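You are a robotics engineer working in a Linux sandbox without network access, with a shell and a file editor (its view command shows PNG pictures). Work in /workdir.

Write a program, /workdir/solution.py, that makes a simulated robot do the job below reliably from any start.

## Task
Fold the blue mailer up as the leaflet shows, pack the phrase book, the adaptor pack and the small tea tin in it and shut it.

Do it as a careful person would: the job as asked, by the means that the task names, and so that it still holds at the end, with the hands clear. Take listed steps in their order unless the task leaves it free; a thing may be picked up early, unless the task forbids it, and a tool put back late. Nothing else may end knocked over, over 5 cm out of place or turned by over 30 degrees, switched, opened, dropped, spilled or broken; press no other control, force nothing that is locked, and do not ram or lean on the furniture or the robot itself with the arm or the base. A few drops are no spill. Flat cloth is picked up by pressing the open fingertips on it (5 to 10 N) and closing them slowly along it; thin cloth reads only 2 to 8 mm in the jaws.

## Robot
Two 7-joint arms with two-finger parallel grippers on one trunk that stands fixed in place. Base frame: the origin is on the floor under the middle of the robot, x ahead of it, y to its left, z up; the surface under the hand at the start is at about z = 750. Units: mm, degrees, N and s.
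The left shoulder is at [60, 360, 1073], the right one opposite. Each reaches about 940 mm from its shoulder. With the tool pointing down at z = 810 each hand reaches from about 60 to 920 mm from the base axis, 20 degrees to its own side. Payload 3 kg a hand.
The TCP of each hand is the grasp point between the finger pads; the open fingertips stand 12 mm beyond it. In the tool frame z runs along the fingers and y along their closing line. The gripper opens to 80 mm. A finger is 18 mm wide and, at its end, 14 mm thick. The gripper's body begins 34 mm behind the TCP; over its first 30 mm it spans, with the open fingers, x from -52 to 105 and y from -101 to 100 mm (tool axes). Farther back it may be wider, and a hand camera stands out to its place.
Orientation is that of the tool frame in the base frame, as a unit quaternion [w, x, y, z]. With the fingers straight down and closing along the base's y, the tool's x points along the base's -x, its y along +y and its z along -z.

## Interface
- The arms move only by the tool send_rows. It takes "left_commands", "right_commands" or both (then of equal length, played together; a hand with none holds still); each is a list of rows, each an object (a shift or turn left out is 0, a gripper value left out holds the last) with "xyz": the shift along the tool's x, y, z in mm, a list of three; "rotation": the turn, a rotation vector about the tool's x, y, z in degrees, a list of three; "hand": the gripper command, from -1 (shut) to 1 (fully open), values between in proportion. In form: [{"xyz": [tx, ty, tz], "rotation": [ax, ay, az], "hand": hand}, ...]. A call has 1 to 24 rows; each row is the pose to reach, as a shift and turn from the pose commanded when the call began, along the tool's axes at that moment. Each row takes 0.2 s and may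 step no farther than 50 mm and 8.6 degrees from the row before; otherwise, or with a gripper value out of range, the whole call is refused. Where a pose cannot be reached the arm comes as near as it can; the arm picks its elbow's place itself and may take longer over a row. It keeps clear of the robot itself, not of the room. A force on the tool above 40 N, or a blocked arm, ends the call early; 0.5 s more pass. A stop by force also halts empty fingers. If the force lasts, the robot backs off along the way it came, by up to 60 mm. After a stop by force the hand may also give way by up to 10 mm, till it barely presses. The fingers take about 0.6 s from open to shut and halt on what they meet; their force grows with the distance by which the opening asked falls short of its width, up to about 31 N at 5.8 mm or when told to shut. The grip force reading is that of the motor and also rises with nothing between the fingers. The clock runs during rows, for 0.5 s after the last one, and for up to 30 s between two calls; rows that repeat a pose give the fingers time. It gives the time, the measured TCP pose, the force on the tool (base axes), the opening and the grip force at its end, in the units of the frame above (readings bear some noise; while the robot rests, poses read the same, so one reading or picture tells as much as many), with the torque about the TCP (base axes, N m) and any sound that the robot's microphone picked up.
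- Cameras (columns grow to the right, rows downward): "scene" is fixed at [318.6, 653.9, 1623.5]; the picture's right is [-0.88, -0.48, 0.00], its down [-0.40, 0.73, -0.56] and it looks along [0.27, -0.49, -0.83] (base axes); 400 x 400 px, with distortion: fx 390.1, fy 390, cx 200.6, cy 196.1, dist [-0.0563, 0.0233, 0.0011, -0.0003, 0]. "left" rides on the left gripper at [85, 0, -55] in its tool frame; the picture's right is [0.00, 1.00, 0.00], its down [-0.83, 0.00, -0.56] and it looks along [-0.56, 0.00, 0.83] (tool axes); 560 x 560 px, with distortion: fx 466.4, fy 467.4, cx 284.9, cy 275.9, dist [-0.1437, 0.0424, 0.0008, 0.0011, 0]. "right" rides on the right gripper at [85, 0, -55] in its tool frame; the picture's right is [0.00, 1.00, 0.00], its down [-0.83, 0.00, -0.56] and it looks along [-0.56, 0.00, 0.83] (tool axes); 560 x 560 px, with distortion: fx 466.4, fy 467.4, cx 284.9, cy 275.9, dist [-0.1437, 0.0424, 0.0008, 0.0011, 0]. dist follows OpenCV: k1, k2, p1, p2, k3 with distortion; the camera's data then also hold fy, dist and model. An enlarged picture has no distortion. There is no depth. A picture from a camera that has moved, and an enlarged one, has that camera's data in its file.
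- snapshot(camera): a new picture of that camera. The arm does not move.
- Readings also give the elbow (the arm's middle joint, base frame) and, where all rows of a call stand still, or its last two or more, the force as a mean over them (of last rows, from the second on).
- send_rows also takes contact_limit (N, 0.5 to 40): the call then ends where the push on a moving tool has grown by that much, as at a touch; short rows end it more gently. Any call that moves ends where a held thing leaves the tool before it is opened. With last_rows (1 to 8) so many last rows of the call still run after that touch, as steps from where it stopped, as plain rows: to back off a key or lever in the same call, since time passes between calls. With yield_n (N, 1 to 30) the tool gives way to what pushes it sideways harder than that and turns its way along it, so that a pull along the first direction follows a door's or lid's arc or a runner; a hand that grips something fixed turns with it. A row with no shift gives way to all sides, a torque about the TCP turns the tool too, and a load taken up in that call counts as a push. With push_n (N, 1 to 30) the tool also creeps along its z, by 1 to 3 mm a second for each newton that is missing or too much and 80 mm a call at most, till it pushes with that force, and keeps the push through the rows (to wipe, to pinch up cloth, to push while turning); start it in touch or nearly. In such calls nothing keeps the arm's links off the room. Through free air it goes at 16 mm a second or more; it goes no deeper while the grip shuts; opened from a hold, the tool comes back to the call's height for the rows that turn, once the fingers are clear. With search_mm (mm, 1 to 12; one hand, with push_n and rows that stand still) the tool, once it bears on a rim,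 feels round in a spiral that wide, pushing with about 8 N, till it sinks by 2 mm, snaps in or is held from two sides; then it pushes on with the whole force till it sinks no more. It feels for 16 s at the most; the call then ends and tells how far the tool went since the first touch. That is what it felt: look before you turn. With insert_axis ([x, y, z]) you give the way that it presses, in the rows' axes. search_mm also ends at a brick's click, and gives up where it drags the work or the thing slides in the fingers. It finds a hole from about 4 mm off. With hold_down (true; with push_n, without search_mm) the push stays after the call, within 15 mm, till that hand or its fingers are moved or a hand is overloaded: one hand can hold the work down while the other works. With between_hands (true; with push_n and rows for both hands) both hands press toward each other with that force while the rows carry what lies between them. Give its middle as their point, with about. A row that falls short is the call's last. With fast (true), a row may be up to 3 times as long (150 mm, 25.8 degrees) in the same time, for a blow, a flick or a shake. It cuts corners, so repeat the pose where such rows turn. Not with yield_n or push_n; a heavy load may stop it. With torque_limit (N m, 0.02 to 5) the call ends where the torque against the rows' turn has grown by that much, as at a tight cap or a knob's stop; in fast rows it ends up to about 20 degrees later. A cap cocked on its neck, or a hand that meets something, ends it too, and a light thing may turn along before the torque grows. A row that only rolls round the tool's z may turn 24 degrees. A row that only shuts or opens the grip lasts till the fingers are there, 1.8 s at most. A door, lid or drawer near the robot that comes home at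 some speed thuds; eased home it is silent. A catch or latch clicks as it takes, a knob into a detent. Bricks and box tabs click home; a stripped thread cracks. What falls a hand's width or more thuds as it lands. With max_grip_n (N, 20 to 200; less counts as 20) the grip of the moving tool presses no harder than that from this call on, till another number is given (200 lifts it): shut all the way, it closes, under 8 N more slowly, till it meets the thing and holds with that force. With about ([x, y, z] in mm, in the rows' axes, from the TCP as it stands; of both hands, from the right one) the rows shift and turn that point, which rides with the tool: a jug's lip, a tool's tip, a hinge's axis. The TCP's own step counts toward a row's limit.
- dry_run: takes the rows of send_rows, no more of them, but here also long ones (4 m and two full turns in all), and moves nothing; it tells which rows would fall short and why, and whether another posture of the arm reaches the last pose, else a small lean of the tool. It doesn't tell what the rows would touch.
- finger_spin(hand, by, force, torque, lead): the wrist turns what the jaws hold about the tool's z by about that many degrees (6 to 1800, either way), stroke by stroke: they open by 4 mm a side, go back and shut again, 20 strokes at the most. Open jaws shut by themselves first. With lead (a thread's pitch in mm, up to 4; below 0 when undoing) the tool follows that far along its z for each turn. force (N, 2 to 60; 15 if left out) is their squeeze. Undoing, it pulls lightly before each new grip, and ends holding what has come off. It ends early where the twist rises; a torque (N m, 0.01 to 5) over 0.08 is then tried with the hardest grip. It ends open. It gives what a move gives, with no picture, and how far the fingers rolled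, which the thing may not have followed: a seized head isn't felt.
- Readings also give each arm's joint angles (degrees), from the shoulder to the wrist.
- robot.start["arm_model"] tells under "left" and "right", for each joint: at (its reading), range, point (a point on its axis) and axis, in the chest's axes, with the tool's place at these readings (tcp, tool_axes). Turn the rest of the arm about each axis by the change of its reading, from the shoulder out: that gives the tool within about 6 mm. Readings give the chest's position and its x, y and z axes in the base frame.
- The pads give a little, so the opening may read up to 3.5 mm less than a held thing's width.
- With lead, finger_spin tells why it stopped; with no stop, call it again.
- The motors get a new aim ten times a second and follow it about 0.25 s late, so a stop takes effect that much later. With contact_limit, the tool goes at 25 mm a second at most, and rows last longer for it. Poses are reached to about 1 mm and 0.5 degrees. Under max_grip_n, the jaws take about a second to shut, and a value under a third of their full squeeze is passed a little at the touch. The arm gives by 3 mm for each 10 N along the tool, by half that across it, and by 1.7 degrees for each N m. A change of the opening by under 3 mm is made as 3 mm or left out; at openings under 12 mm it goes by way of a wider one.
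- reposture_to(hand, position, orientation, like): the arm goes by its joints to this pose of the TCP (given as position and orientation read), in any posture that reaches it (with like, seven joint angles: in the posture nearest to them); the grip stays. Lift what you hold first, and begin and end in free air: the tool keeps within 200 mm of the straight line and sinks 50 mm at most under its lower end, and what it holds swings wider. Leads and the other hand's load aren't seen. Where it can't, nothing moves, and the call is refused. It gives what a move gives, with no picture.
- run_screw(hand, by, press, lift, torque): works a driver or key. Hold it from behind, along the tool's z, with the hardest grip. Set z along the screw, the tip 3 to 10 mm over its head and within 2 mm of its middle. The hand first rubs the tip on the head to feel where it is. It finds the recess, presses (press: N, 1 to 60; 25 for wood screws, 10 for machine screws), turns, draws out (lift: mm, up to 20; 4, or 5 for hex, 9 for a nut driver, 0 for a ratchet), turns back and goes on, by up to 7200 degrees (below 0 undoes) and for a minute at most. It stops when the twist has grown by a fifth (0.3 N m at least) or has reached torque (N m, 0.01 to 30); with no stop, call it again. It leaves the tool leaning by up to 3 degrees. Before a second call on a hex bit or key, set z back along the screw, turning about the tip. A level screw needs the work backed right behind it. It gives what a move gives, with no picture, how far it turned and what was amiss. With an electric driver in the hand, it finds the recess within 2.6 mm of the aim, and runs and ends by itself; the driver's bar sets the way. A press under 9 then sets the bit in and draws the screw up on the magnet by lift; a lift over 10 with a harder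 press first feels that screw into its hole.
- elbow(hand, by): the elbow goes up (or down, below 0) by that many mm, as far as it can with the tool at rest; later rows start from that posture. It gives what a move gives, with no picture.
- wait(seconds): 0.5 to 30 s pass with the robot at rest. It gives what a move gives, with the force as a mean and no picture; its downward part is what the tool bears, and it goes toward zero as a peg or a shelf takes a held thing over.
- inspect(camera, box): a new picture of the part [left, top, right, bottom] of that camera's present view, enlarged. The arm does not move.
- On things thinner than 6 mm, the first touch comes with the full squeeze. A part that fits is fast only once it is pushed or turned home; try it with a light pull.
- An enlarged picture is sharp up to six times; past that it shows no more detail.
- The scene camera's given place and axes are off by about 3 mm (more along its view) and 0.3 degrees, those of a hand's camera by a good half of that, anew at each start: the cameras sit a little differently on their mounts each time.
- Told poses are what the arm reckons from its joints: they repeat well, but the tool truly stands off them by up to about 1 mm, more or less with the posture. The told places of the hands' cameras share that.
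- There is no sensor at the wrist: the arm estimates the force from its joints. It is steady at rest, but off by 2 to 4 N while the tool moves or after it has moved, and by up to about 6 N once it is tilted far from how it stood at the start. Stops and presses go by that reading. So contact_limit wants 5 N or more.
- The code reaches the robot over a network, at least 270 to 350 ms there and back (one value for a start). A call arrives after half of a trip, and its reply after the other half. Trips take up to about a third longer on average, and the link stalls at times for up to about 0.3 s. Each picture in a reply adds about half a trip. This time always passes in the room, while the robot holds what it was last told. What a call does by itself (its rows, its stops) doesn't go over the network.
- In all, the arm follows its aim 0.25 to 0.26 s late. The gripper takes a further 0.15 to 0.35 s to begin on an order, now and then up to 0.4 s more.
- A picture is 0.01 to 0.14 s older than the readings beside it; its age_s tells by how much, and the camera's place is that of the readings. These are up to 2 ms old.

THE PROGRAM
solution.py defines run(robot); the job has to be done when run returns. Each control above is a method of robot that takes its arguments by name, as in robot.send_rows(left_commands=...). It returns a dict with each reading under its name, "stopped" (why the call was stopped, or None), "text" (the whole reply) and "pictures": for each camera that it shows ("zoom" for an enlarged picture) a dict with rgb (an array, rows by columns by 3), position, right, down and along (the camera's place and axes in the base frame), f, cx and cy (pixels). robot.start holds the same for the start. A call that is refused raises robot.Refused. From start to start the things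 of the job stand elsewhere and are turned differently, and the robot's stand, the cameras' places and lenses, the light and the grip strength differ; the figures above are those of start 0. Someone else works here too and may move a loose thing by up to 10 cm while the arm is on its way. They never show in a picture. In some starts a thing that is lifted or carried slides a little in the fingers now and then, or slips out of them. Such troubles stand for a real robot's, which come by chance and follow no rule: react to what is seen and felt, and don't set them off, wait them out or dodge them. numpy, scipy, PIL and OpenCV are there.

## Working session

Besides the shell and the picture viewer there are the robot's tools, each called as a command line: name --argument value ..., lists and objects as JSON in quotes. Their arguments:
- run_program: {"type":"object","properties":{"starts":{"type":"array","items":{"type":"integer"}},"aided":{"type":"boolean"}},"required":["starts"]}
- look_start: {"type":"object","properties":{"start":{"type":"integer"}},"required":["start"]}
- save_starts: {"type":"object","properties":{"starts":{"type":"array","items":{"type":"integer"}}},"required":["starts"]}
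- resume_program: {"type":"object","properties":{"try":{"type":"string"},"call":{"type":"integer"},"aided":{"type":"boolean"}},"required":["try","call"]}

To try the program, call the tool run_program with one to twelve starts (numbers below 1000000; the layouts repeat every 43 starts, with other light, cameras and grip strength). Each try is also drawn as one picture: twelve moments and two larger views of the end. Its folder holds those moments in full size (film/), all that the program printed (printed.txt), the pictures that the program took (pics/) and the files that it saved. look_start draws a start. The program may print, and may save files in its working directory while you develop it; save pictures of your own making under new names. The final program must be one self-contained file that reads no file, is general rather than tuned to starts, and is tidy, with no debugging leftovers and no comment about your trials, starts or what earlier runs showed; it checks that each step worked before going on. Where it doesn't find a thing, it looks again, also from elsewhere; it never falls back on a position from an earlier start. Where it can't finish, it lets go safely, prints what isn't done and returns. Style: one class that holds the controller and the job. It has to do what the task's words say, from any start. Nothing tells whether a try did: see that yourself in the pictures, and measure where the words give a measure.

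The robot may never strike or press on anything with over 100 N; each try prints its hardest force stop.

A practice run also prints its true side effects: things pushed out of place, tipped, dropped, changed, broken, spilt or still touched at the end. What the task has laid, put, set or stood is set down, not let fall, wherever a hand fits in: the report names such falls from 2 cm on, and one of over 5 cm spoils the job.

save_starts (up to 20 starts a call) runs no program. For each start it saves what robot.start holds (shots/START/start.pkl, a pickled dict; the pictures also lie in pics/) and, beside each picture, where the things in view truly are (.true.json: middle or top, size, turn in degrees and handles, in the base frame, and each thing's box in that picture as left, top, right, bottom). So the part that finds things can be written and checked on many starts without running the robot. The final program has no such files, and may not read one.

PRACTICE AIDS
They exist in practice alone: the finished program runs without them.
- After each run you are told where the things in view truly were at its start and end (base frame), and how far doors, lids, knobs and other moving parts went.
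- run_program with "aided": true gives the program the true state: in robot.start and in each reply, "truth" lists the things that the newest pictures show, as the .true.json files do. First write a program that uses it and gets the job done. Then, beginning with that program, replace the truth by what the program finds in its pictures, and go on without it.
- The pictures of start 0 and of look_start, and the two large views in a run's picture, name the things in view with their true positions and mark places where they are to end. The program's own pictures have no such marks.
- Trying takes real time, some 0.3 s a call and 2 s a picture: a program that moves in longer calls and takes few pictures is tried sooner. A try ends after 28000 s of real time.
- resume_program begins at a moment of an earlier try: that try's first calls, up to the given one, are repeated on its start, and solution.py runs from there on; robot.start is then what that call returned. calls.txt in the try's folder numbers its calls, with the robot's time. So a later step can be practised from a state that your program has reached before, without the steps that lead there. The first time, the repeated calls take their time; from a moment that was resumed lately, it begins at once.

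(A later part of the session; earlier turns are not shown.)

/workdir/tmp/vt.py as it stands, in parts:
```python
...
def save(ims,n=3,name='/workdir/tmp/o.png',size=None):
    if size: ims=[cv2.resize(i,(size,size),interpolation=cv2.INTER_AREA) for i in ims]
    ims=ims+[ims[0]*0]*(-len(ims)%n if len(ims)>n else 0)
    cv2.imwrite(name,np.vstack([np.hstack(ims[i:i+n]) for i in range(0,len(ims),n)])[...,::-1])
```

```bash
cd /workdir && ls runs | tail -15 && ls runs/098_start30 && cmp solution.py tmp/final_v1.py && wc solution.py
```

```text
097_start21
097_start22
097_start24
097_start26
097_start29
098_start30
098_start31
098_start32
098_start33
098_start34
098_start35
098_start36
098_start37
098_start38
098_start39
calls.txt
film.png
printed.txt
solution.py
 1412  8465 71146 solution.py
```

View /workdir/runs/098_start30/film.png

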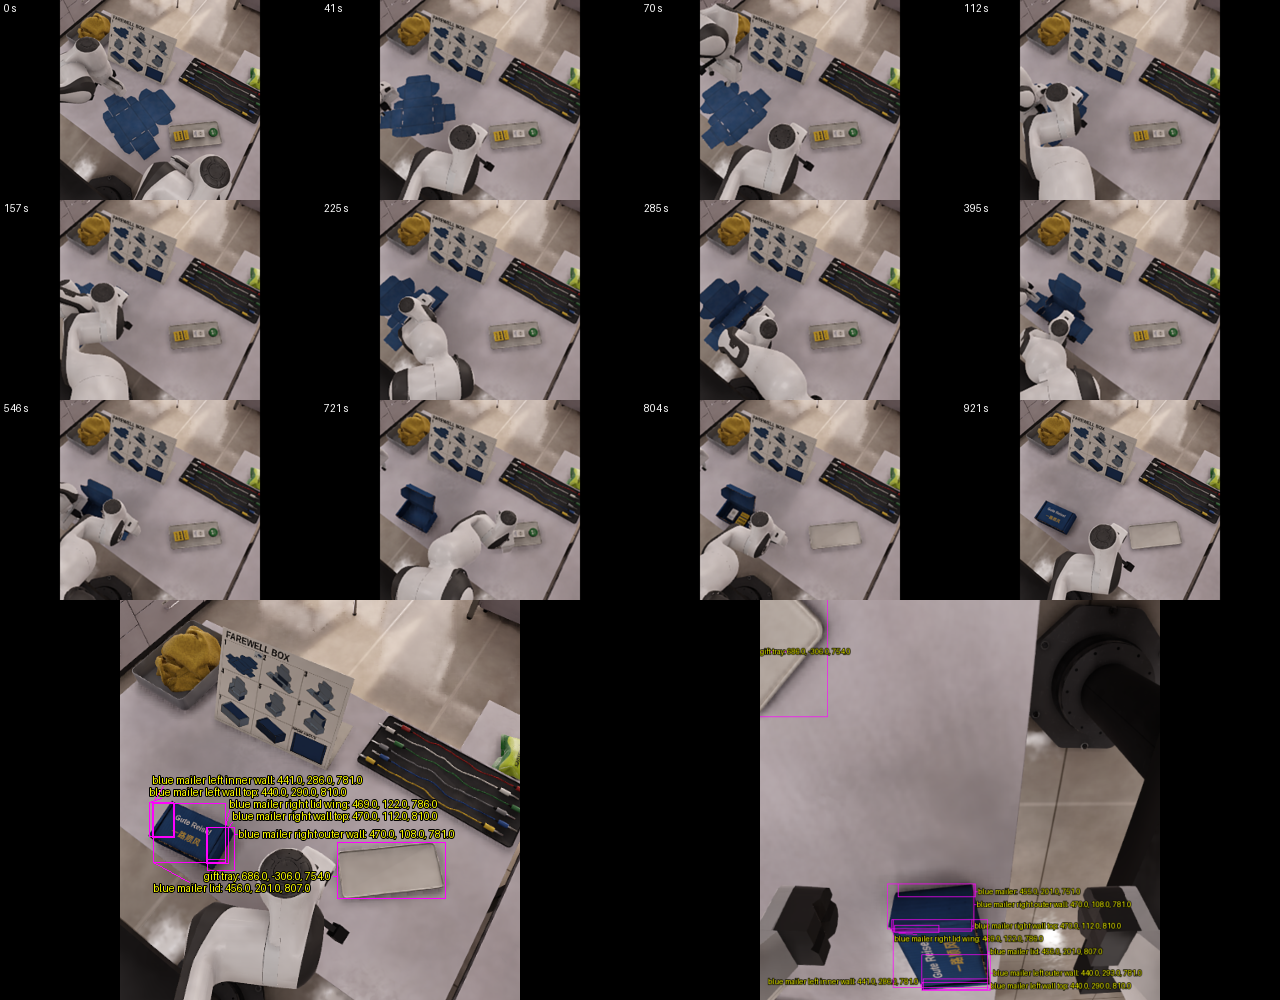

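```bash
cd /workdir && python - <<'E'
from PIL import Image, ImageDraw
for name, starts in (('a', range(30,35)), ('b', range(35,40))):
    M = Image.new('RGB', (1600, 400*len(starts)))
    for i, s in enumerate(starts):
        f = Image.open(f'runs/098_start{s}/film.png').convert('RGB')
        M.paste(f.crop((700,400,900,600)).resize((400,400), Image.LANCZOS), (0,400*i))
        M.paste(f.crop((1020,400,1220,600)).resize((400,400), Image.LANCZOS), (400,400*i))
        M.paste(f.crop((120,600,520,1000)), (800,400*i))
        M.paste(f.crop((760,600,1160,1000)), (1200,400*i))
        ImageDraw.Draw(M).text((5,400*i+5), f'start {s}', fill=(255,0,0))
    M.save(f'tmp/end098_{name}.png')
E
for s in 30 31 32 33 34 35 36 37 38 39; do echo "== $s"; cat runs/098_start$s/printed.txt; cmp runs/098_start$s/solution.py solution.py; done
```

```text
== 30
The mailer is folded, packed and shut.
== 31
The mailer is folded, packed and shut.
== 32
The mailer is folded, packed and shut.
== 33
The mailer is folded, packed and shut.
== 34
The mailer is folded, packed and shut.
== 35
The mailer is folded, packed and shut.
== 36
The mailer is folded, packed and shut.
== 37
The mailer is folded, packed and shut.
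== 38
The mailer is folded, packed and shut.
== 39
The mailer is folded, packed and shut.
```

View /workdir/tmp/end098_a.png

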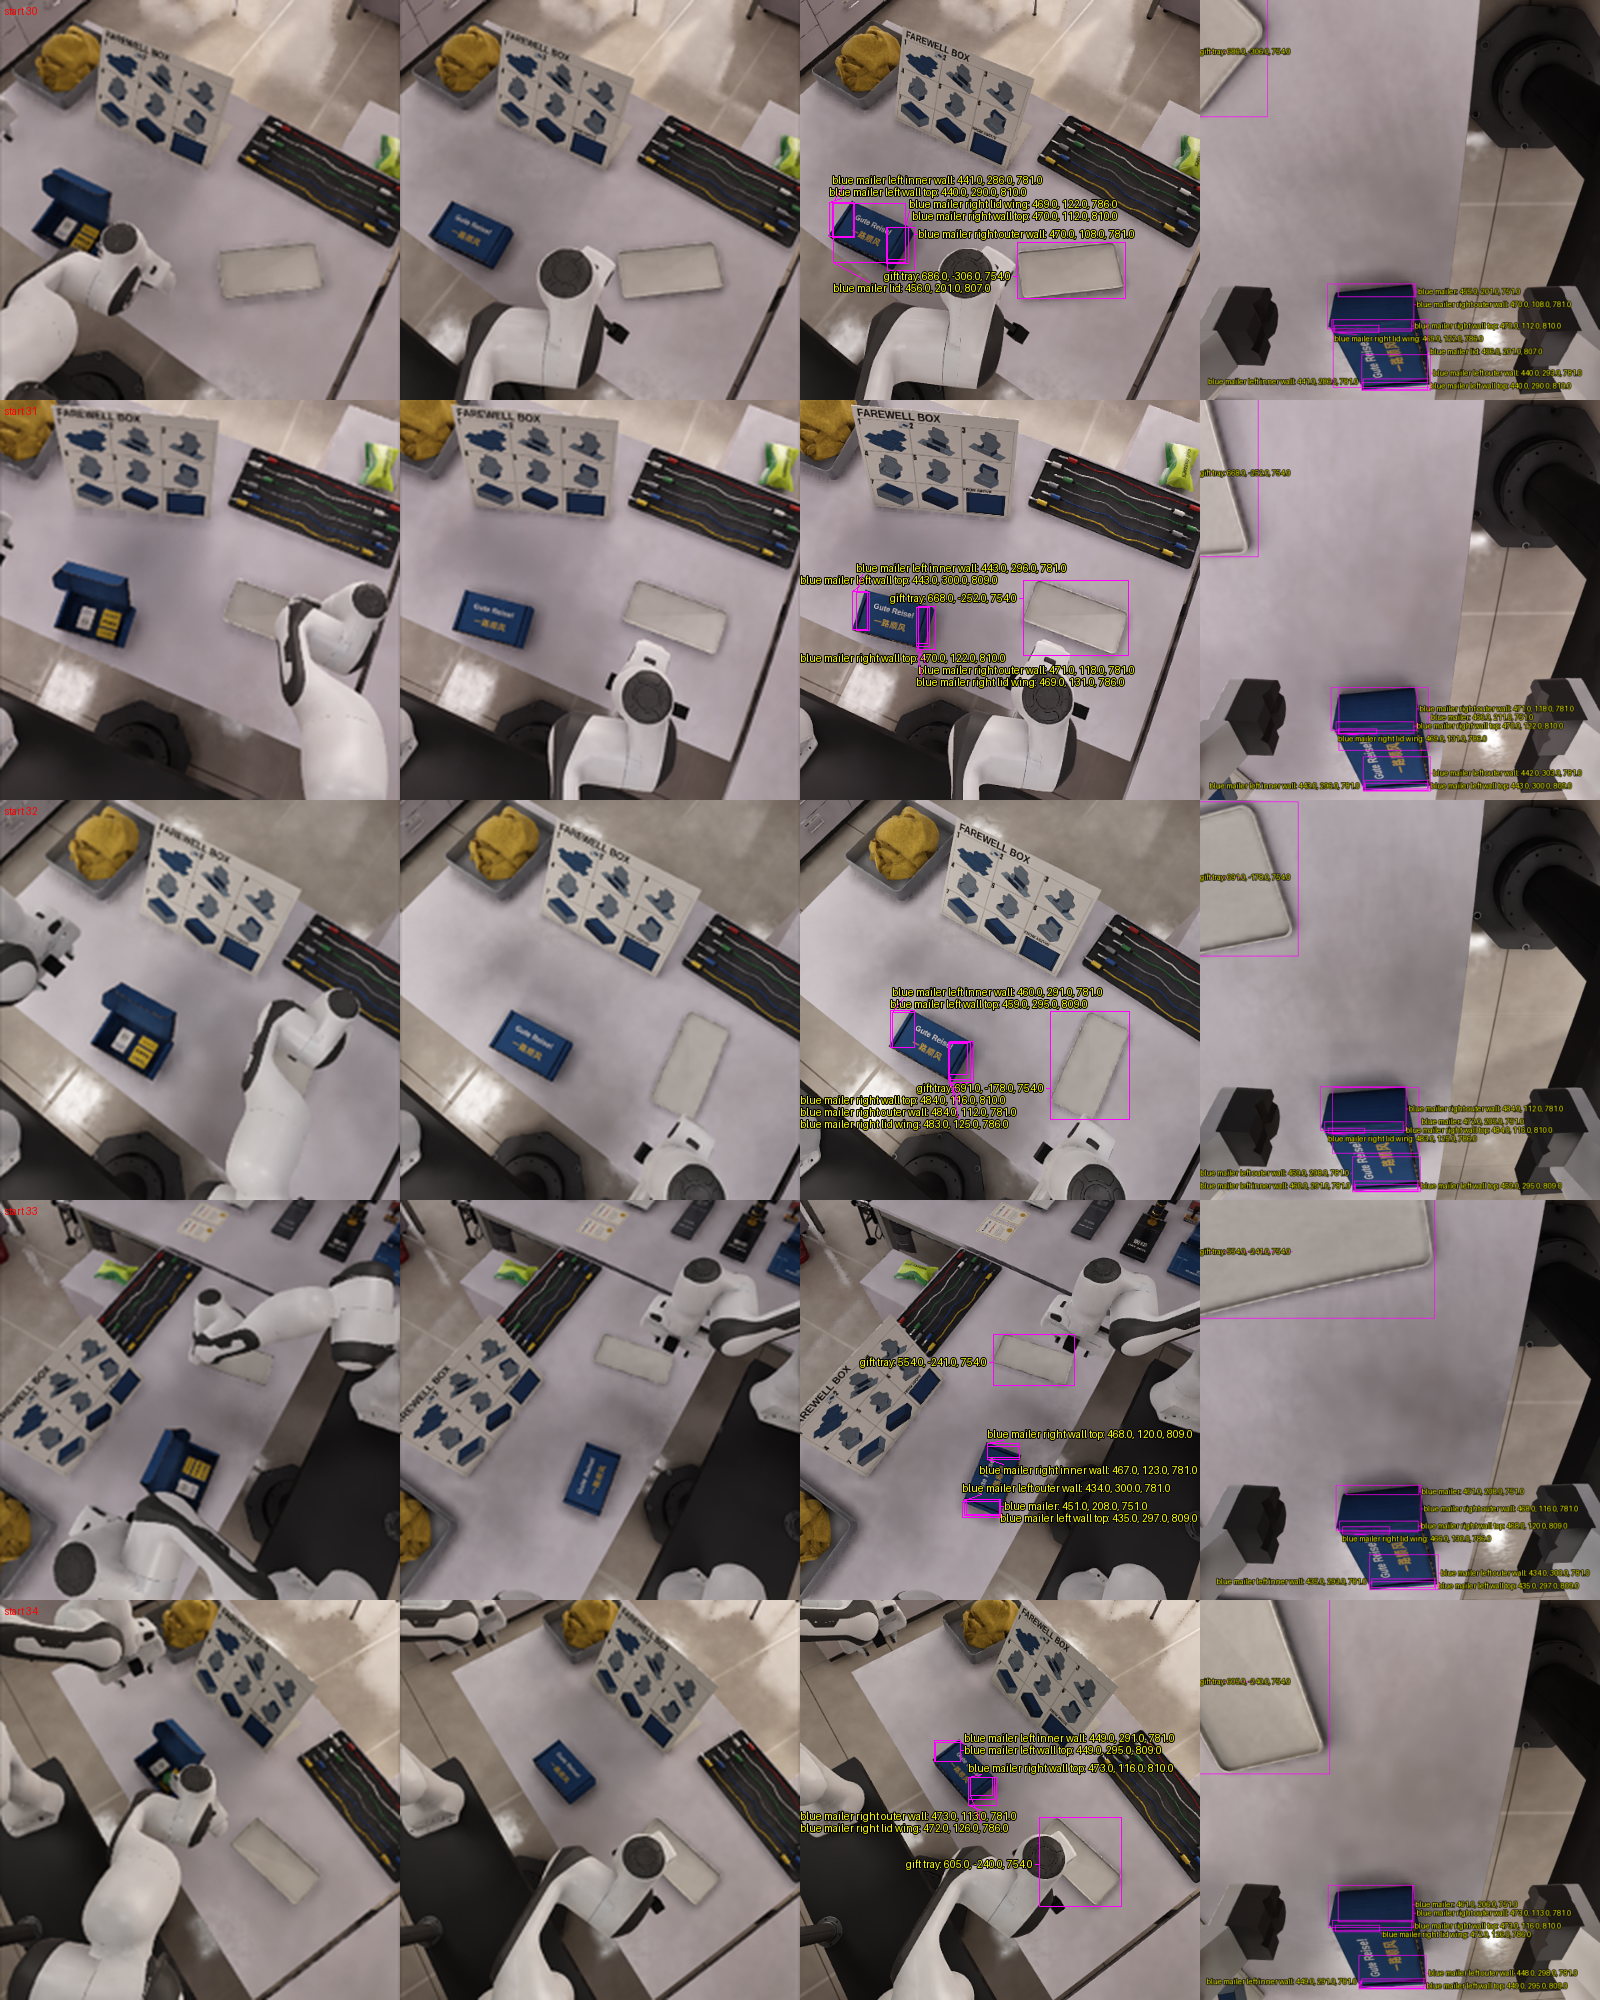

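View /workdir/tmp/end098_b.png

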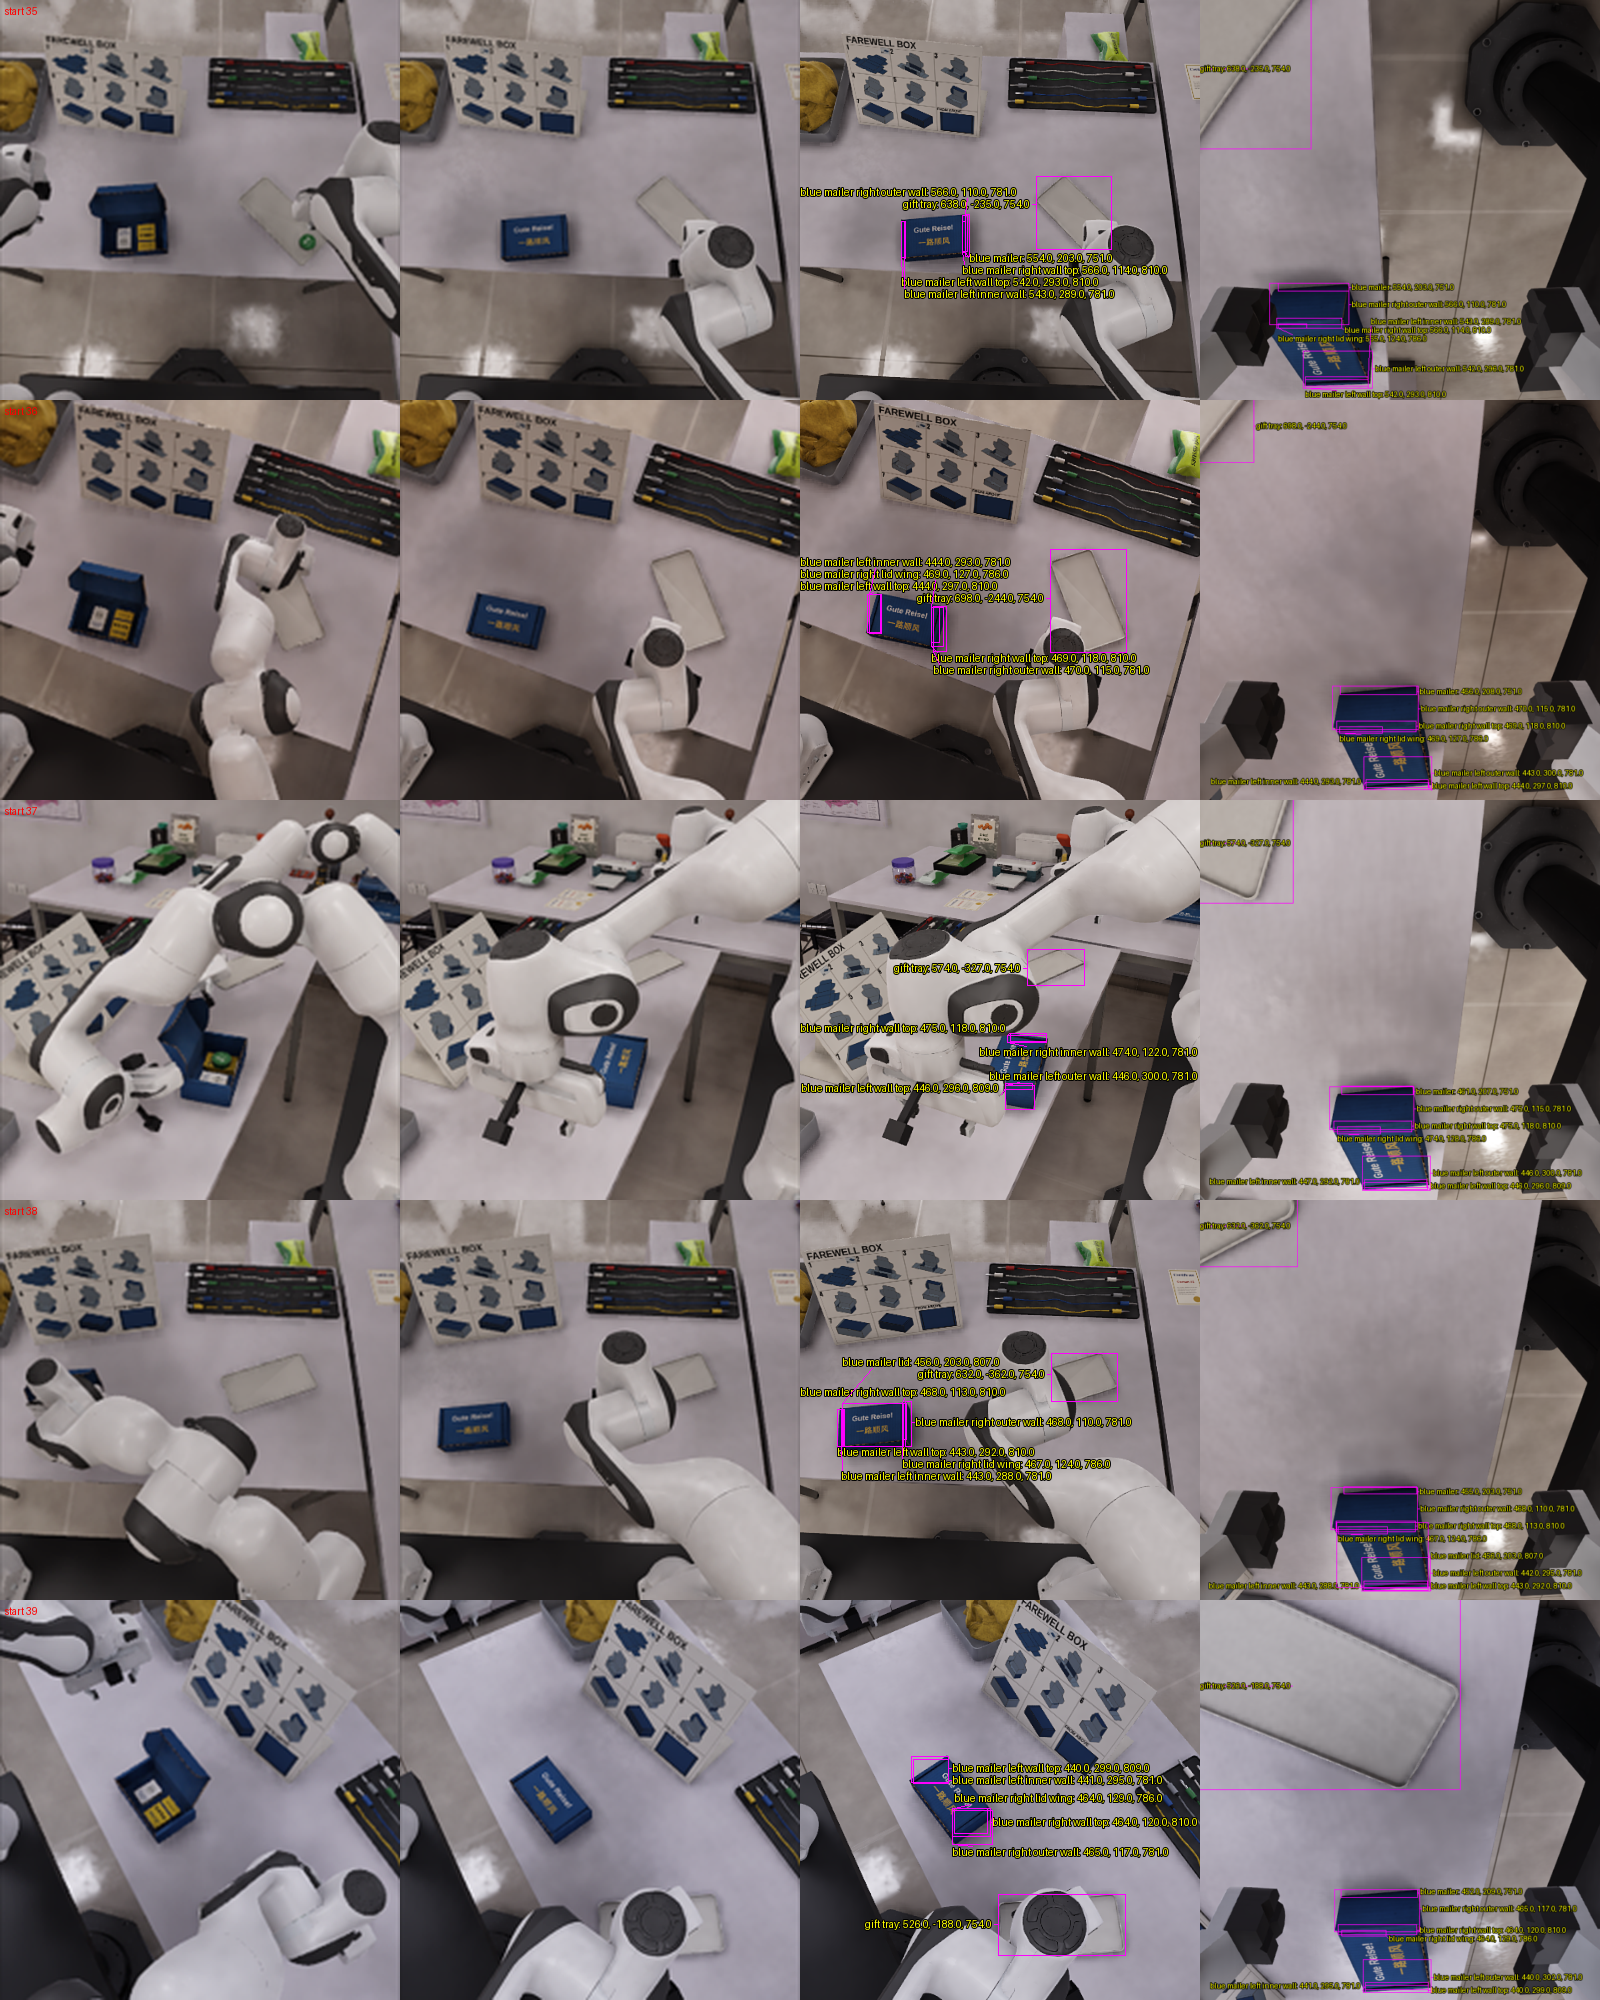

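```bash
cd /workdir && head -c 1200 runs/098_start30/calls.txt; echo; for s in 30 31 32 33 34 35 36 37 38 39; do echo "== $s $(wc -l < runs/098_start$s/calls.txt) $(tail -1 runs/098_start$s/calls.txt | cut -c1-100)"; done; grep -n "print(" solution.py
```

```text
1 3.2 s send_rows
2 5.1 s send_rows
3 5.4 s snapshot
4 7.6 s send_rows
5 7.9 s snapshot
6 12.3 s send_rows
7 14.3 s send_rows
8 18.7 s send_rows
9 19.7 s send_rows
10 23.2 s send_rows
11 23.6 s snapshot
12 28.2 s send_rows
13 31.4 s send_rows
14 33.6 s send_rows
15 38.5 s send_rows
16 41.2 s send_rows
17 44.8 s send_rows
18 45.1 s snapshot
19 49.7 s send_rows
20 52.9 s send_rows
21 55.2 s send_rows
22 59.8 s send_rows
23 62.5 s send_rows
24 66.7 s send_rows
25 70.4 s reposture_to
26 71.4 s send_rows
27 71.8 s snapshot
28 76.4 s send_rows
29 80.3 s send_rows
30 82.6 s send_rows
31 85.0 s send_rows
32 87.6 s send_rows
33 91.1 s send_rows
34 91.5 s snapshot
35 93.1 s send_rows
36 94.7 s send_rows
37 95.0 s snapshot
38 98.4 s send_rows
39 98.8 s snapshot
40 100.6 s send_rows
41 103.8 s send_rows
42 104.2 s snapshot
43 107.5 s send_rows
44 107.8 s snapshot
45 111.6 s send_rows
46 113.3 s send_rows
47 115.5 s send_rows
48 116.6 s send_rows
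49 117.6 s send_rows
50 118.0 s snapshot
51 122.4 s send_rows
52 124.9 s send_rows
53 126.0 s send_rows
54 127.9 s send_rows
55 131.7 s send_rows
56 133.5 s wait
57 135.2 s send_rows
58 138.9 s send_rows
59 139.2 s snapshot
60 141.7 s send_rows
61 147.
== 30 434 434 920.4 s send_rows
== 31 424 424 875.9 s elbow
== 32 432 432 941.4 s send_rows
== 33 427 427 935.9 s send_rows
== 34 434 434 927.0 s send_rows
== 35 467 467 989.5 s send_rows
== 36 423 423 925.3 s send_rows
== 37 432 432 896.2 s elbow
== 38 439 439 952.4 s send_rows
== 39 426 426 905.3 s send_rows
1352:                print(f'{goal}: {trouble}')
1404:                print(f'Not done: could not {goal[0]}, nor do what follows it.')
1407:            print('The mailer is folded, packed and shut.')
```

run_program --starts '[40,41,42]'

```text
start 40: the program ran to its end; ended at 964 s after 442 calls; force stops 0; side effects: none; picture: runs/099_start40/film.png
truly, at the start (base frame, mm): blue mailer middle [603.0, 83.0, 751.0], turned -90.0 degrees; phrase book middle [749.0, -148.0, 762.0], turned 2.0 degrees; blue mailer inside top [607.0, 83.0, 753.0], turned -90.0 degrees; adaptor pack middle [748.0, -244.0, 763.0], turned -5.0 degrees; small tea tin middle [747.0, -326.0, 762.0], turned -1.0 degrees; blue mailer left back ear middle [687.0, 197.0, 751.0], turned to 0.0 degrees (shut 90.0, open 0.0); blue mailer left outer wall middle [603.0, 205.0, 751.0], turned to -0.0 degrees (shut 90.0, open 0.0); blue mailer back wall middle [688.0, 82.0, 751.0], turned to -0.0 degrees (shut 90.0, open 0.0); blue mailer left wall top middle [603.0, 238.0, 751.0], turned to 0.0 degrees (shut 90.0, open 0.0); blue mailer left lid wing middle [773.0, 185.0, 751.0], turned to 0.0 degrees (shut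 90.0, open 0.0); blue mailer left inner wall middle [603.0, 269.0, 751.0], turned to 0.0 degrees (shut 90.0, open 0.0); blue mailer lid middle [772.0, 82.0, 751.0], turned to -0.0 degrees (shut 90.0, open 0.0); blue mailer left front ear middle [519.0, 198.0, 751.0], turned to -0.0 degrees (shut 90.0, open 0.0); blue mailer front wall middle [517.0, 83.0, 751.0], turned to 0.0 degrees (shut 90.0, open 0.0); blue mailer tuck flap middle [852.0, 82.0, 751.0], turned to -0.0 degrees (shut 90.0, open 0.0); blue mailer right back ear middle [686.0, -32.0, 751.0], turned to 0.0 degrees (shut 90.0, open 0.0)
truly, at the end (base frame, mm): blue mailer middle [515.0, 210.0, 751.0], turned -82.0 degrees; blue mailer left wall top middle [502.0, 300.0, 810.0], turned to 90.4 degrees (shut 90.0, open 0.0); blue mailer right wall top middle [528.0, 121.0, 810.0], turned to 88.9 degrees (shut 90.0, open 0.0); blue mailer left outer wall middle [501.0, 303.0, 781.0], turned to 89.5 degrees (shut 90.0, open 0.0); blue mailer left inner wall middle [502.0, 296.0, 781.0], turned to 88.9 degrees (shut 90.0, open 0.0); blue mailer right outer wall middle [529.0, 118.0, 781.0], turned to 89.5 degrees (shut 90.0, open 0.0); blue mailer left lid wing middle [504.0, 290.0, 786.0], turned to 93.9 degrees (shut 90.0, open 0.0); blue mailer right inner wall middle [528.0, 125.0, 781.0], turned to 90.4 degrees (shut 90.0, open 0.0); blue mailer right lid wing middle [527.0, 131.0, 786.0], turned to 93.7 degrees (shut 90.0, open 0.0); gift tray middle [748.0, -226.0, 754.0], turned -1.0 degrees
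truly, parts that move: blue mailer left back ear turns from 90 (shut) to 0 (open) degrees: 0 at the start, -15.2 to 148.6 on the way, 89.5 at the end; blue mailer left outer wall turns from 90 (shut) to 0 (open) degrees: -0 at the start, -0 to 90.4 on the way, 89.5 at the end; blue mailer back wall turns from 90 (shut) to 0 (open) degrees: -0 at the start, -0 to 143.3 on the way, 90.9 at the end; blue mailer left wall top turns from 90 (shut) to 0 (open) degrees: 0 at the start, 0 to 98.1 on the way, 90.4 at the end; blue mailer left lid wing turns from 90 (shut) to 0 (open) degrees: 0 at the start, 0 to 158.3 on the way, 93.9 at the end; blue mailer left inner wall turns from 90 (shut) to 0 (open) degrees: 0 at the start, -1.4 to 100.7 on the way, 88.9 at the end; blue mailer lid turns from 90 (shut) to 0 (open) degrees: -0 at the start, -66.6 to 91.5 on the way, 91.5 at the end; blue mailer left front ear turns from 90 (shut) to 0 (open) degrees: -0 at the start, -14.6 to 153.5 on the way, 89.5 at the end
The mailer is folded, packed and shut.

start 41: the program ran to its end; ended at 964 s after 452 calls; force stops 0; side effects: none; picture: runs/099_start41/film.png
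truly, at the start (base frame, mm): blue mailer middle [603.0, 130.0, 751.0], turned -95.0 degrees; phrase book middle [677.0, -272.0, 762.0], turned 102.0 degrees; blue mailer inside top [607.0, 129.0, 753.0], turned -95.0 degrees; adaptor pack middle [772.0, -258.0, 763.0], turned 95.0 degrees; small tea tin middle [853.0, -245.0, 762.0], turned 99.0 degrees; blue mailer front wall middle [518.0, 138.0, 751.0], turned to 0.0 degrees (shut 90.0, open 0.0); blue mailer left front ear middle [530.0, 252.0, 751.0], turned to -0.0 degrees (shut 90.0, open 0.0); blue mailer left outer wall middle [614.0, 252.0, 751.0], turned to -0.0 degrees (shut 90.0, open 0.0); blue mailer right front ear middle [508.0, 23.0, 751.0], turned to -0.0 degrees (shut 90.0, open 0.0); blue mailer back wall middle [688.0, 122.0, 751.0], turned to -0.0 degrees (shut 90.0, open 0.0); blue mailer left wall top middle [617.0, 284.0, 751.0], turned to 0.0 degrees (shut 90.0, open 0.0); blue mailer right outer wall middle [591.0, 8.0, 751.0], turned to -0.0 degrees (shut 90.0, open 0.0); blue mailer left back ear middle [697.0, 236.0, 751.0], turned to 0.0 degrees (shut 90.0, open 0.0); blue mailer left inner wall middle [620.0, 315.0, 751.0], turned to 0.0 degrees (shut 90.0, open 0.0); blue mailer right wall top middle [588.0, -25.0, 751.0], turned to 0.0 degrees (shut 90.0, open 0.0); blue mailer right back ear middle [676.0, 7.0, 751.0], turned to 0.0 degrees (shut 90.0, open 0.0)
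truly, at the end (base frame, mm): blue mailer middle [568.0, 201.0, 751.0], turned -81.0 degrees; blue mailer right wall top middle [582.0, 112.0, 810.0], turned to 87.2 degrees (shut 90.0, open 0.0); blue mailer left wall top middle [553.0, 290.0, 810.0], turned to 88.7 degrees (shut 90.0, open 0.0); blue mailer right outer wall middle [582.0, 109.0, 781.0], turned to 89.5 degrees (shut 90.0, open 0.0); blue mailer right inner wall middle [581.0, 116.0, 781.0], turned to 92.1 degrees (shut 90.0, open 0.0); blue mailer left outer wall middle [553.0, 293.0, 781.0], turned to 89.5 degrees (shut 90.0, open 0.0); blue mailer right lid wing middle [580.0, 122.0, 787.0], turned to 94.9 degrees (shut 90.0, open 0.0); blue mailer left inner wall middle [554.0, 286.0, 781.0], turned to 90.6 degrees (shut 90.0, open 0.0); blue mailer left lid wing middle [555.0, 281.0, 787.0], turned to 92.7 degrees (shut 90.0, open 0.0); gift tray middle [754.0, -260.0, 754.0], turned 99.0 degrees
truly, parts that move: blue mailer front wall turns from 90 (shut) to 0 (open) degrees: 0 at the start, 0 to 144.1 on the way, 89.3 at the end; blue mailer left front ear turns from 90 (shut) to 0 (open) degrees: -0 at the start, -17.2 to 151.6 on the way, 89.5 at the end; blue mailer left outer wall turns from 90 (shut) to 0 (open) degrees: -0 at the start, -0.1 to 90.3 on the way, 89.5 at the end; blue mailer right front ear turns from 90 (shut) to 0 (open) degrees: -0 at the start, -17.2 to 152.8 on the way, 89.5 at the end; blue mailer back wall turns from 90 (shut) to 0 (open) degrees: -0 at the start, -0 to 143.2 on the way, 91 at the end; blue mailer left wall top turns from 90 (shut) to 0 (open) degrees: 0 at the start, 0 to 96.8 on the way, 88.7 at the end; blue mailer right outer wall turns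 from 90 (shut) to 0 (open) degrees: -0 at the start, -0 to 90.5 on the way, 89.5 at the end; blue mailer left back ear turns from 90 (shut) to 0 (open) degrees: 0 at the start, -14.9 to 150 on the way, 89.5 at the end
pack the phrase book: the phrase book is not in the jaws
The mailer is folded, packed and shut.

start 42: the program ran to its end; ended at 968 s after 451 calls; force stops 1, the hardest at 40 N; side effects: none; picture: runs/099_start42/film.png
truly, at the start (base frame, mm): blue mailer middle [428.0, 116.0, 751.0], turned -88.0 degrees; phrase book middle [566.0, -167.0, 762.0], turned 19.0 degrees; blue mailer inside top [432.0, 116.0, 753.0], turned -88.0 degrees; adaptor pack middle [593.0, -259.0, 763.0], turned 12.0 degrees; small tea tin middle [616.0, -338.0, 762.0], turned 16.0 degrees; blue mailer left lid wing middle [595.0, 225.0, 751.0], turned to 0.0 degrees (shut 90.0, open 0.0); blue mailer lid middle [597.0, 122.0, 751.0], turned to -0.0 degrees (shut 90.0, open 0.0); leaflet middle [806.0, 316.0, 883.0], turned -88.0 degrees; blue mailer tuck flap middle [677.0, 125.0, 751.0], turned to -0.0 degrees (shut 90.0, open 0.0); blue mailer left back ear middle [508.0, 234.0, 751.0], turned to 0.0 degrees (shut 90.0, open 0.0); gift tray middle [588.0, -242.0, 754.0], turned 16.0 degrees; blue mailer back wall middle [514.0, 119.0, 751.0], turned to -0.0 degrees (shut 90.0, open 0.0); blue mailer right lid wing middle [602.0, 19.0, 751.0], turned to 0.0 degrees (shut 90.0, open 0.0); blue mailer right inner wall middle [434.0, -70.0, 751.0], turned to 0.0 degrees (shut 90.0, open 0.0); blue mailer left outer wall middle [424.0, 239.0, 751.0], turned to -0.0 degrees (shut 90.0, open 0.0); blue mailer left wall top middle [423.0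, 271.0, 751.0], turned to 0.0 degrees (shut 90.0, open 0.0)
truly, at the end (base frame, mm): blue mailer middle [457.0, 207.0, 751.0], turned -82.0 degrees; gift tray middle [588.0, -238.0, 754.0], turned 17.0 degrees; blue mailer right wall top middle [469.0, 118.0, 810.0], turned to 87.7 degrees (shut 90.0, open 0.0); blue mailer left wall top middle [444.0, 296.0, 809.0], turned to 94.0 degrees (shut 90.0, open 0.0); blue mailer right outer wall middle [470.0, 114.0, 781.0], turned to 89.5 degrees (shut 90.0, open 0.0); blue mailer left outer wall middle [444.0, 300.0, 781.0], turned to 89.5 degrees (shut 90.0, open 0.0); blue mailer right inner wall middle [469.0, 121.0, 781.0], turned to 91.6 degrees (shut 90.0, open 0.0); blue mailer right lid wing middle [468.0, 127.0, 786.0], turned to 92.9 degrees (shut 90.0, open 0.0); blue mailer left inner wall middle [445.0, 293.0, 781.0], turned to 85.3 degrees (shut 90.0, open 0.0); blue mailer left lid wing middle [446.0, 287.0, 786.0], turned to 94.1 degrees (shut 90.0, open 0.0)
truly, parts that move: blue mailer left lid wing turns from 90 (shut) to 0 (open) degrees: 0 at the start, 0 to 158.6 on the way, 94.1 at the end; blue mailer lid turns from 90 (shut) to 0 (open) degrees: -0 at the start, -64.8 to 91.2 on the way, 91.2 at the end; blue mailer tuck flap turns from 90 (shut) to 0 (open) degrees: -0 at the start, -33.1 to 122.8 on the way, 88.3 at the end; blue mailer left back ear turns from 90 (shut) to 0 (open) degrees: 0 at the start, -19.2 to 151.7 on the way, 89.5 at the end; blue mailer back wall turns from 90 (shut) to 0 (open) degrees: -0 at the start, -0 to 144.6 on the way, 91.2 at the end; blue mailer right lid wing turns from 90 (shut) to 0 (open) degrees: 0 at the start, -9.1 to 156.1 on the way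, 92.9 at the end; blue mailer right inner wall turns from 90 (shut) to 0 (open) degrees: 0 at the start, 0 to 110.6 on the way, 91.6 at the end; blue mailer left outer wall turns from 90 (shut) to 0 (open) degrees: -0 at the start, -1.2 to 90.4 on the way, 89.5 at the end
lift the front wall: stopped in row 10 (left hand): the force on the tool passed its limit at 40 N (the readings are from after the stop); the commanded pose is now the measured one
The mailer is folded, packed and shut.
```

```bash
cd /workdir; for s in 40 41 42; do ls runs/099_start$s | tr '\n' ' '; echo; ls runs/099_start$s/pics | grep png | tail -32 | tr '\n' ' '; echo; done; sed -n 1330,1412p solution.py
```

```text
calls.txt film film.png pics printed.txt solution.py 
306_right.png 328_right.png 339_right.png 345_left.png 346_right.png 354_left.png 365_left.png 380_left.png 388_left.png 390_right.png 394_right.png 397_right.png 399_right.png 401_right.png 409_left.png 415_right.png 418_left.png 420_right.png 422_right.png 429_left.png 435_right.png 438_left.png 441_right.png 443_right.png 450_left.png 456_right.png 460_left.png 461_right.png 473_left.png 475_right.png 491_left.png 492_right.png 
calls.txt film film.png pics printed.txt solution.py 
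341_left.png 352_left.png 367_left.png 375_left.png 377_right.png 379_right.png 397_left.png 398_right.png 400_left.png 402_right.png 405_right.png 412_left.png 417_right.png 420_left.png 422_right.png 424_right.png 432_left.png 437_right.png 440_left.png 442_right.png 445_right.png 447_right.png 450_right.png 452_right.png 459_left.png 464_right.png 468_left.png 469_right.png 482_left.png 483_right.png 501_left.png 502_right.png 
calls.txt film film.png pics printed.txt solution.py 
292_right.png 301_right.png 309_right.png 321_right.png 342_right.png 352_right.png 359_left.png 360_right.png 368_left.png 380_left.png 395_left.png 400_left.png 402_right.png 404_right.png 412_left.png 417_right.png 420_left.png 423_right.png 425_right.png 432_left.png 438_right.png 441_left.png 445_right.png 447_right.png 454_left.png 460_right.png 464_left.png 465_right.png 481_left.png 482_right.png 499_left.png 500_right.png 
            pose = self.measured(hand)
            self.move(hand, Pose(vec(*pose.p[:2], max(pose.p[2], TABLE + 220)), pose.R))

        for hand in SIDES:
            for step in (self.put_back, lambda hand: self.let_go(hand, anyhow=True), rise, self.park):
                with suppress(RuntimeError, self.robot.Refused):
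                    self.settle(hand)
                    step(hand)

    def ensure(self, goal, done, step, tries=4):
        """Repeat a step till its result shows; tell whether it did."""
        for attempt in range(tries + 1):
            try:
                if self.troubled:
                    self.troubled = False
                    self.back_off()
                    self.look_again()
                if done():
                    return True
                if attempt < tries:
                    step()
            except (RuntimeError, self.robot.Refused) as trouble:
                print(f'{goal}: {trouble}')
                self.troubled = True
        return False

    def look_again(self):
        if any(self.state[key] for key in JOINTS):
            self.unsure = self.loose_joints()
            self.look('left', 'right')
        else:
            self.find_blank()

    def goals(self):
        """The job in its order: each goal, how to tell that it is reached, and the step toward it."""
        angle = self.state

        def at_work_place():
            return np.hypot(angle['x'] - self.work_x, angle['y'] - WORK_Y) < 14 and abs(angle['yaw']) < 6

        def survey():
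            self.park('right')
            self.find_blank()
            self.choose_work_place()

        yield 'find the blank', lambda: self.work_x is not None, survey
        yield 'bring the blank to the work place', at_work_place, self.drag, 12
        yield 'check the cameras', lambda: self.mount_doubt < 1, self.calibrate
        yield 'lift the front wall', lambda: angle['front'] > 15, self.lift_front
        yield 'fold the front wall', lambda: angle['front'] > 60, self.fold_front
        yield 'lift the lid', lambda: self.point('tuck', 0, 278)[2] > 35, self.lift_lid
        yield 'pull the back wall up', lambda: angle['back'] > 25, self.pull_back_wall
        yield 'fold the back wall', lambda: angle['back'] > 58, self.fold_back
        yield 'stand both walls upright', lambda: angle['front'] > 82, self.set_walls
        yield 'turn the mailer', lambda: abs(angle['yaw'] + 90) < 8, self.turn_round
        for hand, walls in (('left', ('front', 'back')), ('right', ('back', 'front'))):
            for wall in walls:
                yield (f'fold the {hand} {wall} ear', lambda: angle[f'{hand} {wall} ear'] > 83,
                       lambda: self.fold_ear(hand, wall))
            yield (f'lift the {hand} side', lambda: self.point(f'{hand} inner', 215 * SIDES[hand], 0)[2] > 14,
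                   lambda: self.lift_side(hand))
            yield f'lock the {hand} side', lambda: hand in self.locked, lambda: self.lock_side(hand)
        for hand in ('right', 'left'):
            yield f'fold the {hand} wing', lambda: angle[f'{hand} wing'] > 48, lambda: self.roll_wing(hand)
        yield 'fold the tuck', lambda: angle['tuck'] > 55, self.roll_tuck
        for name in GIFTS:
            yield f'pack the {name}', lambda: name in self.packed, lambda: self.pack(name), 8
        yield ('set the wings', lambda: min(angle['left wing'], angle['right wing']) > 87 and angle['lid'] > 8,
               self.set_wings)
        yield 'shut the lid', lambda: angle['lid'] > 85, self.shut

    def run(self):
        for goal in self.goals():
            if not self.ensure(*goal):
                print(f'Not done: could not {goal[0]}, nor do what follows it.')
                break
        else:
            print('The mailer is folded, packed and shut.')
        self.back_off()


def run(robot):
    MailerJob(robot).run()
```

View /workdir/runs/099_start41/film.png

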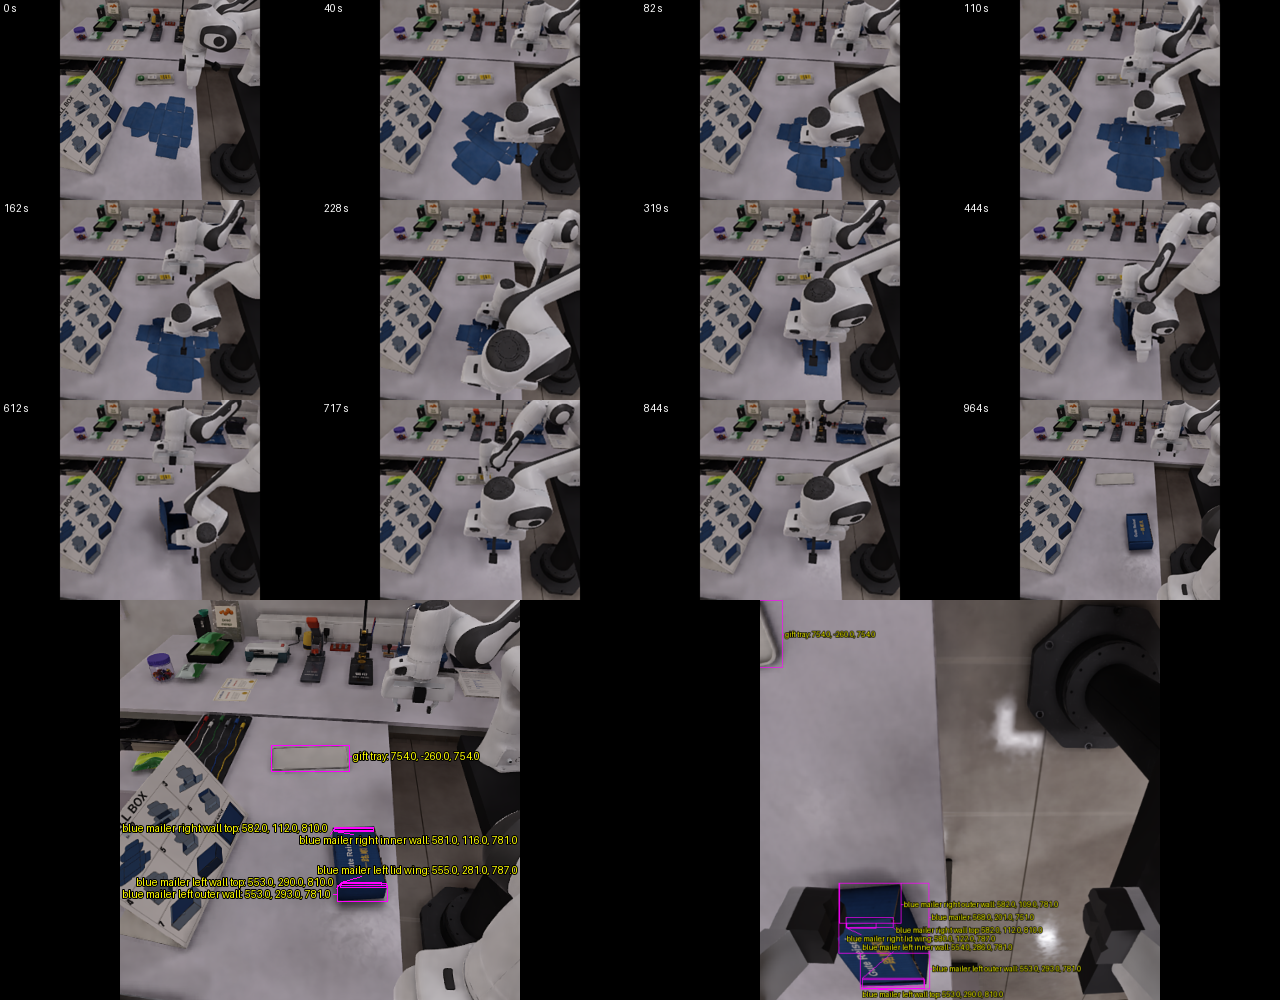

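```bash
cd /workdir && python - <<'E'
from PIL import Image, ImageDraw
sel = {40:['460_left','473_left','491_left','492_right'],41:['468_left','482_left','501_left','502_right'],42:['464_left','481_left','499_left','500_right']}
M = Image.new('RGB',(4*480,3*480))
for i,(s,ns) in enumerate(sel.items()):
    for j,n in enumerate(ns):
        M.paste(Image.open(f'runs/099_start{s}/pics/{n}.png').convert('RGB').resize((480,480),Image.LANCZOS),(480*j,480*i))
        ImageDraw.Draw(M).text((480*j+5,480*i+5),f'{s} {n}',fill=(255,0,0))
M.save('tmp/end099.png')
M = Image.new('RGB',(4*420,420))
for j,n in enumerate(['379_right','398_right','402_right','405_right']):
    M.paste(Image.open(f'runs/099_start41/pics/{n}.png').convert('RGB').resize((420,420),Image.LANCZOS),(420*j,0))
    ImageDraw.Draw(M).text((420*j+5,5),n,fill=(255,0,0))
M.save('tmp/slip41.png')
E
sed -n 335,362p runs/099_start41/calls.txt
```

```text
335 721.6 s send_rows
336 722.7 s send_rows
337 723.7 s send_rows
338 726.0 s send_rows
339 729.9 s reposture_to
340 730.9 s send_rows
341 733.6 s elbow
342 734.7 s send_rows
343 736.5 s send_rows
344 737.9 s send_rows
345 740.7 s send_rows
346 743.0 s send_rows
347 746.0 s send_rows
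348 746.3 s snapshot
349 746.9 s snapshot
350 750.1 s send_rows
351 750.4 s snapshot
352 754.8 s send_rows
353 755.1 s snapshot
354 759.8 s send_rows
355 760.2 s snapshot
356 763.0 s send_rows
357 765.1 s send_rows
358 767.7 s send_rows
359 769.2 s send_rows
360 771.8 s send_rows
361 772.8 s send_rows
362 773.2 s snapshot
```

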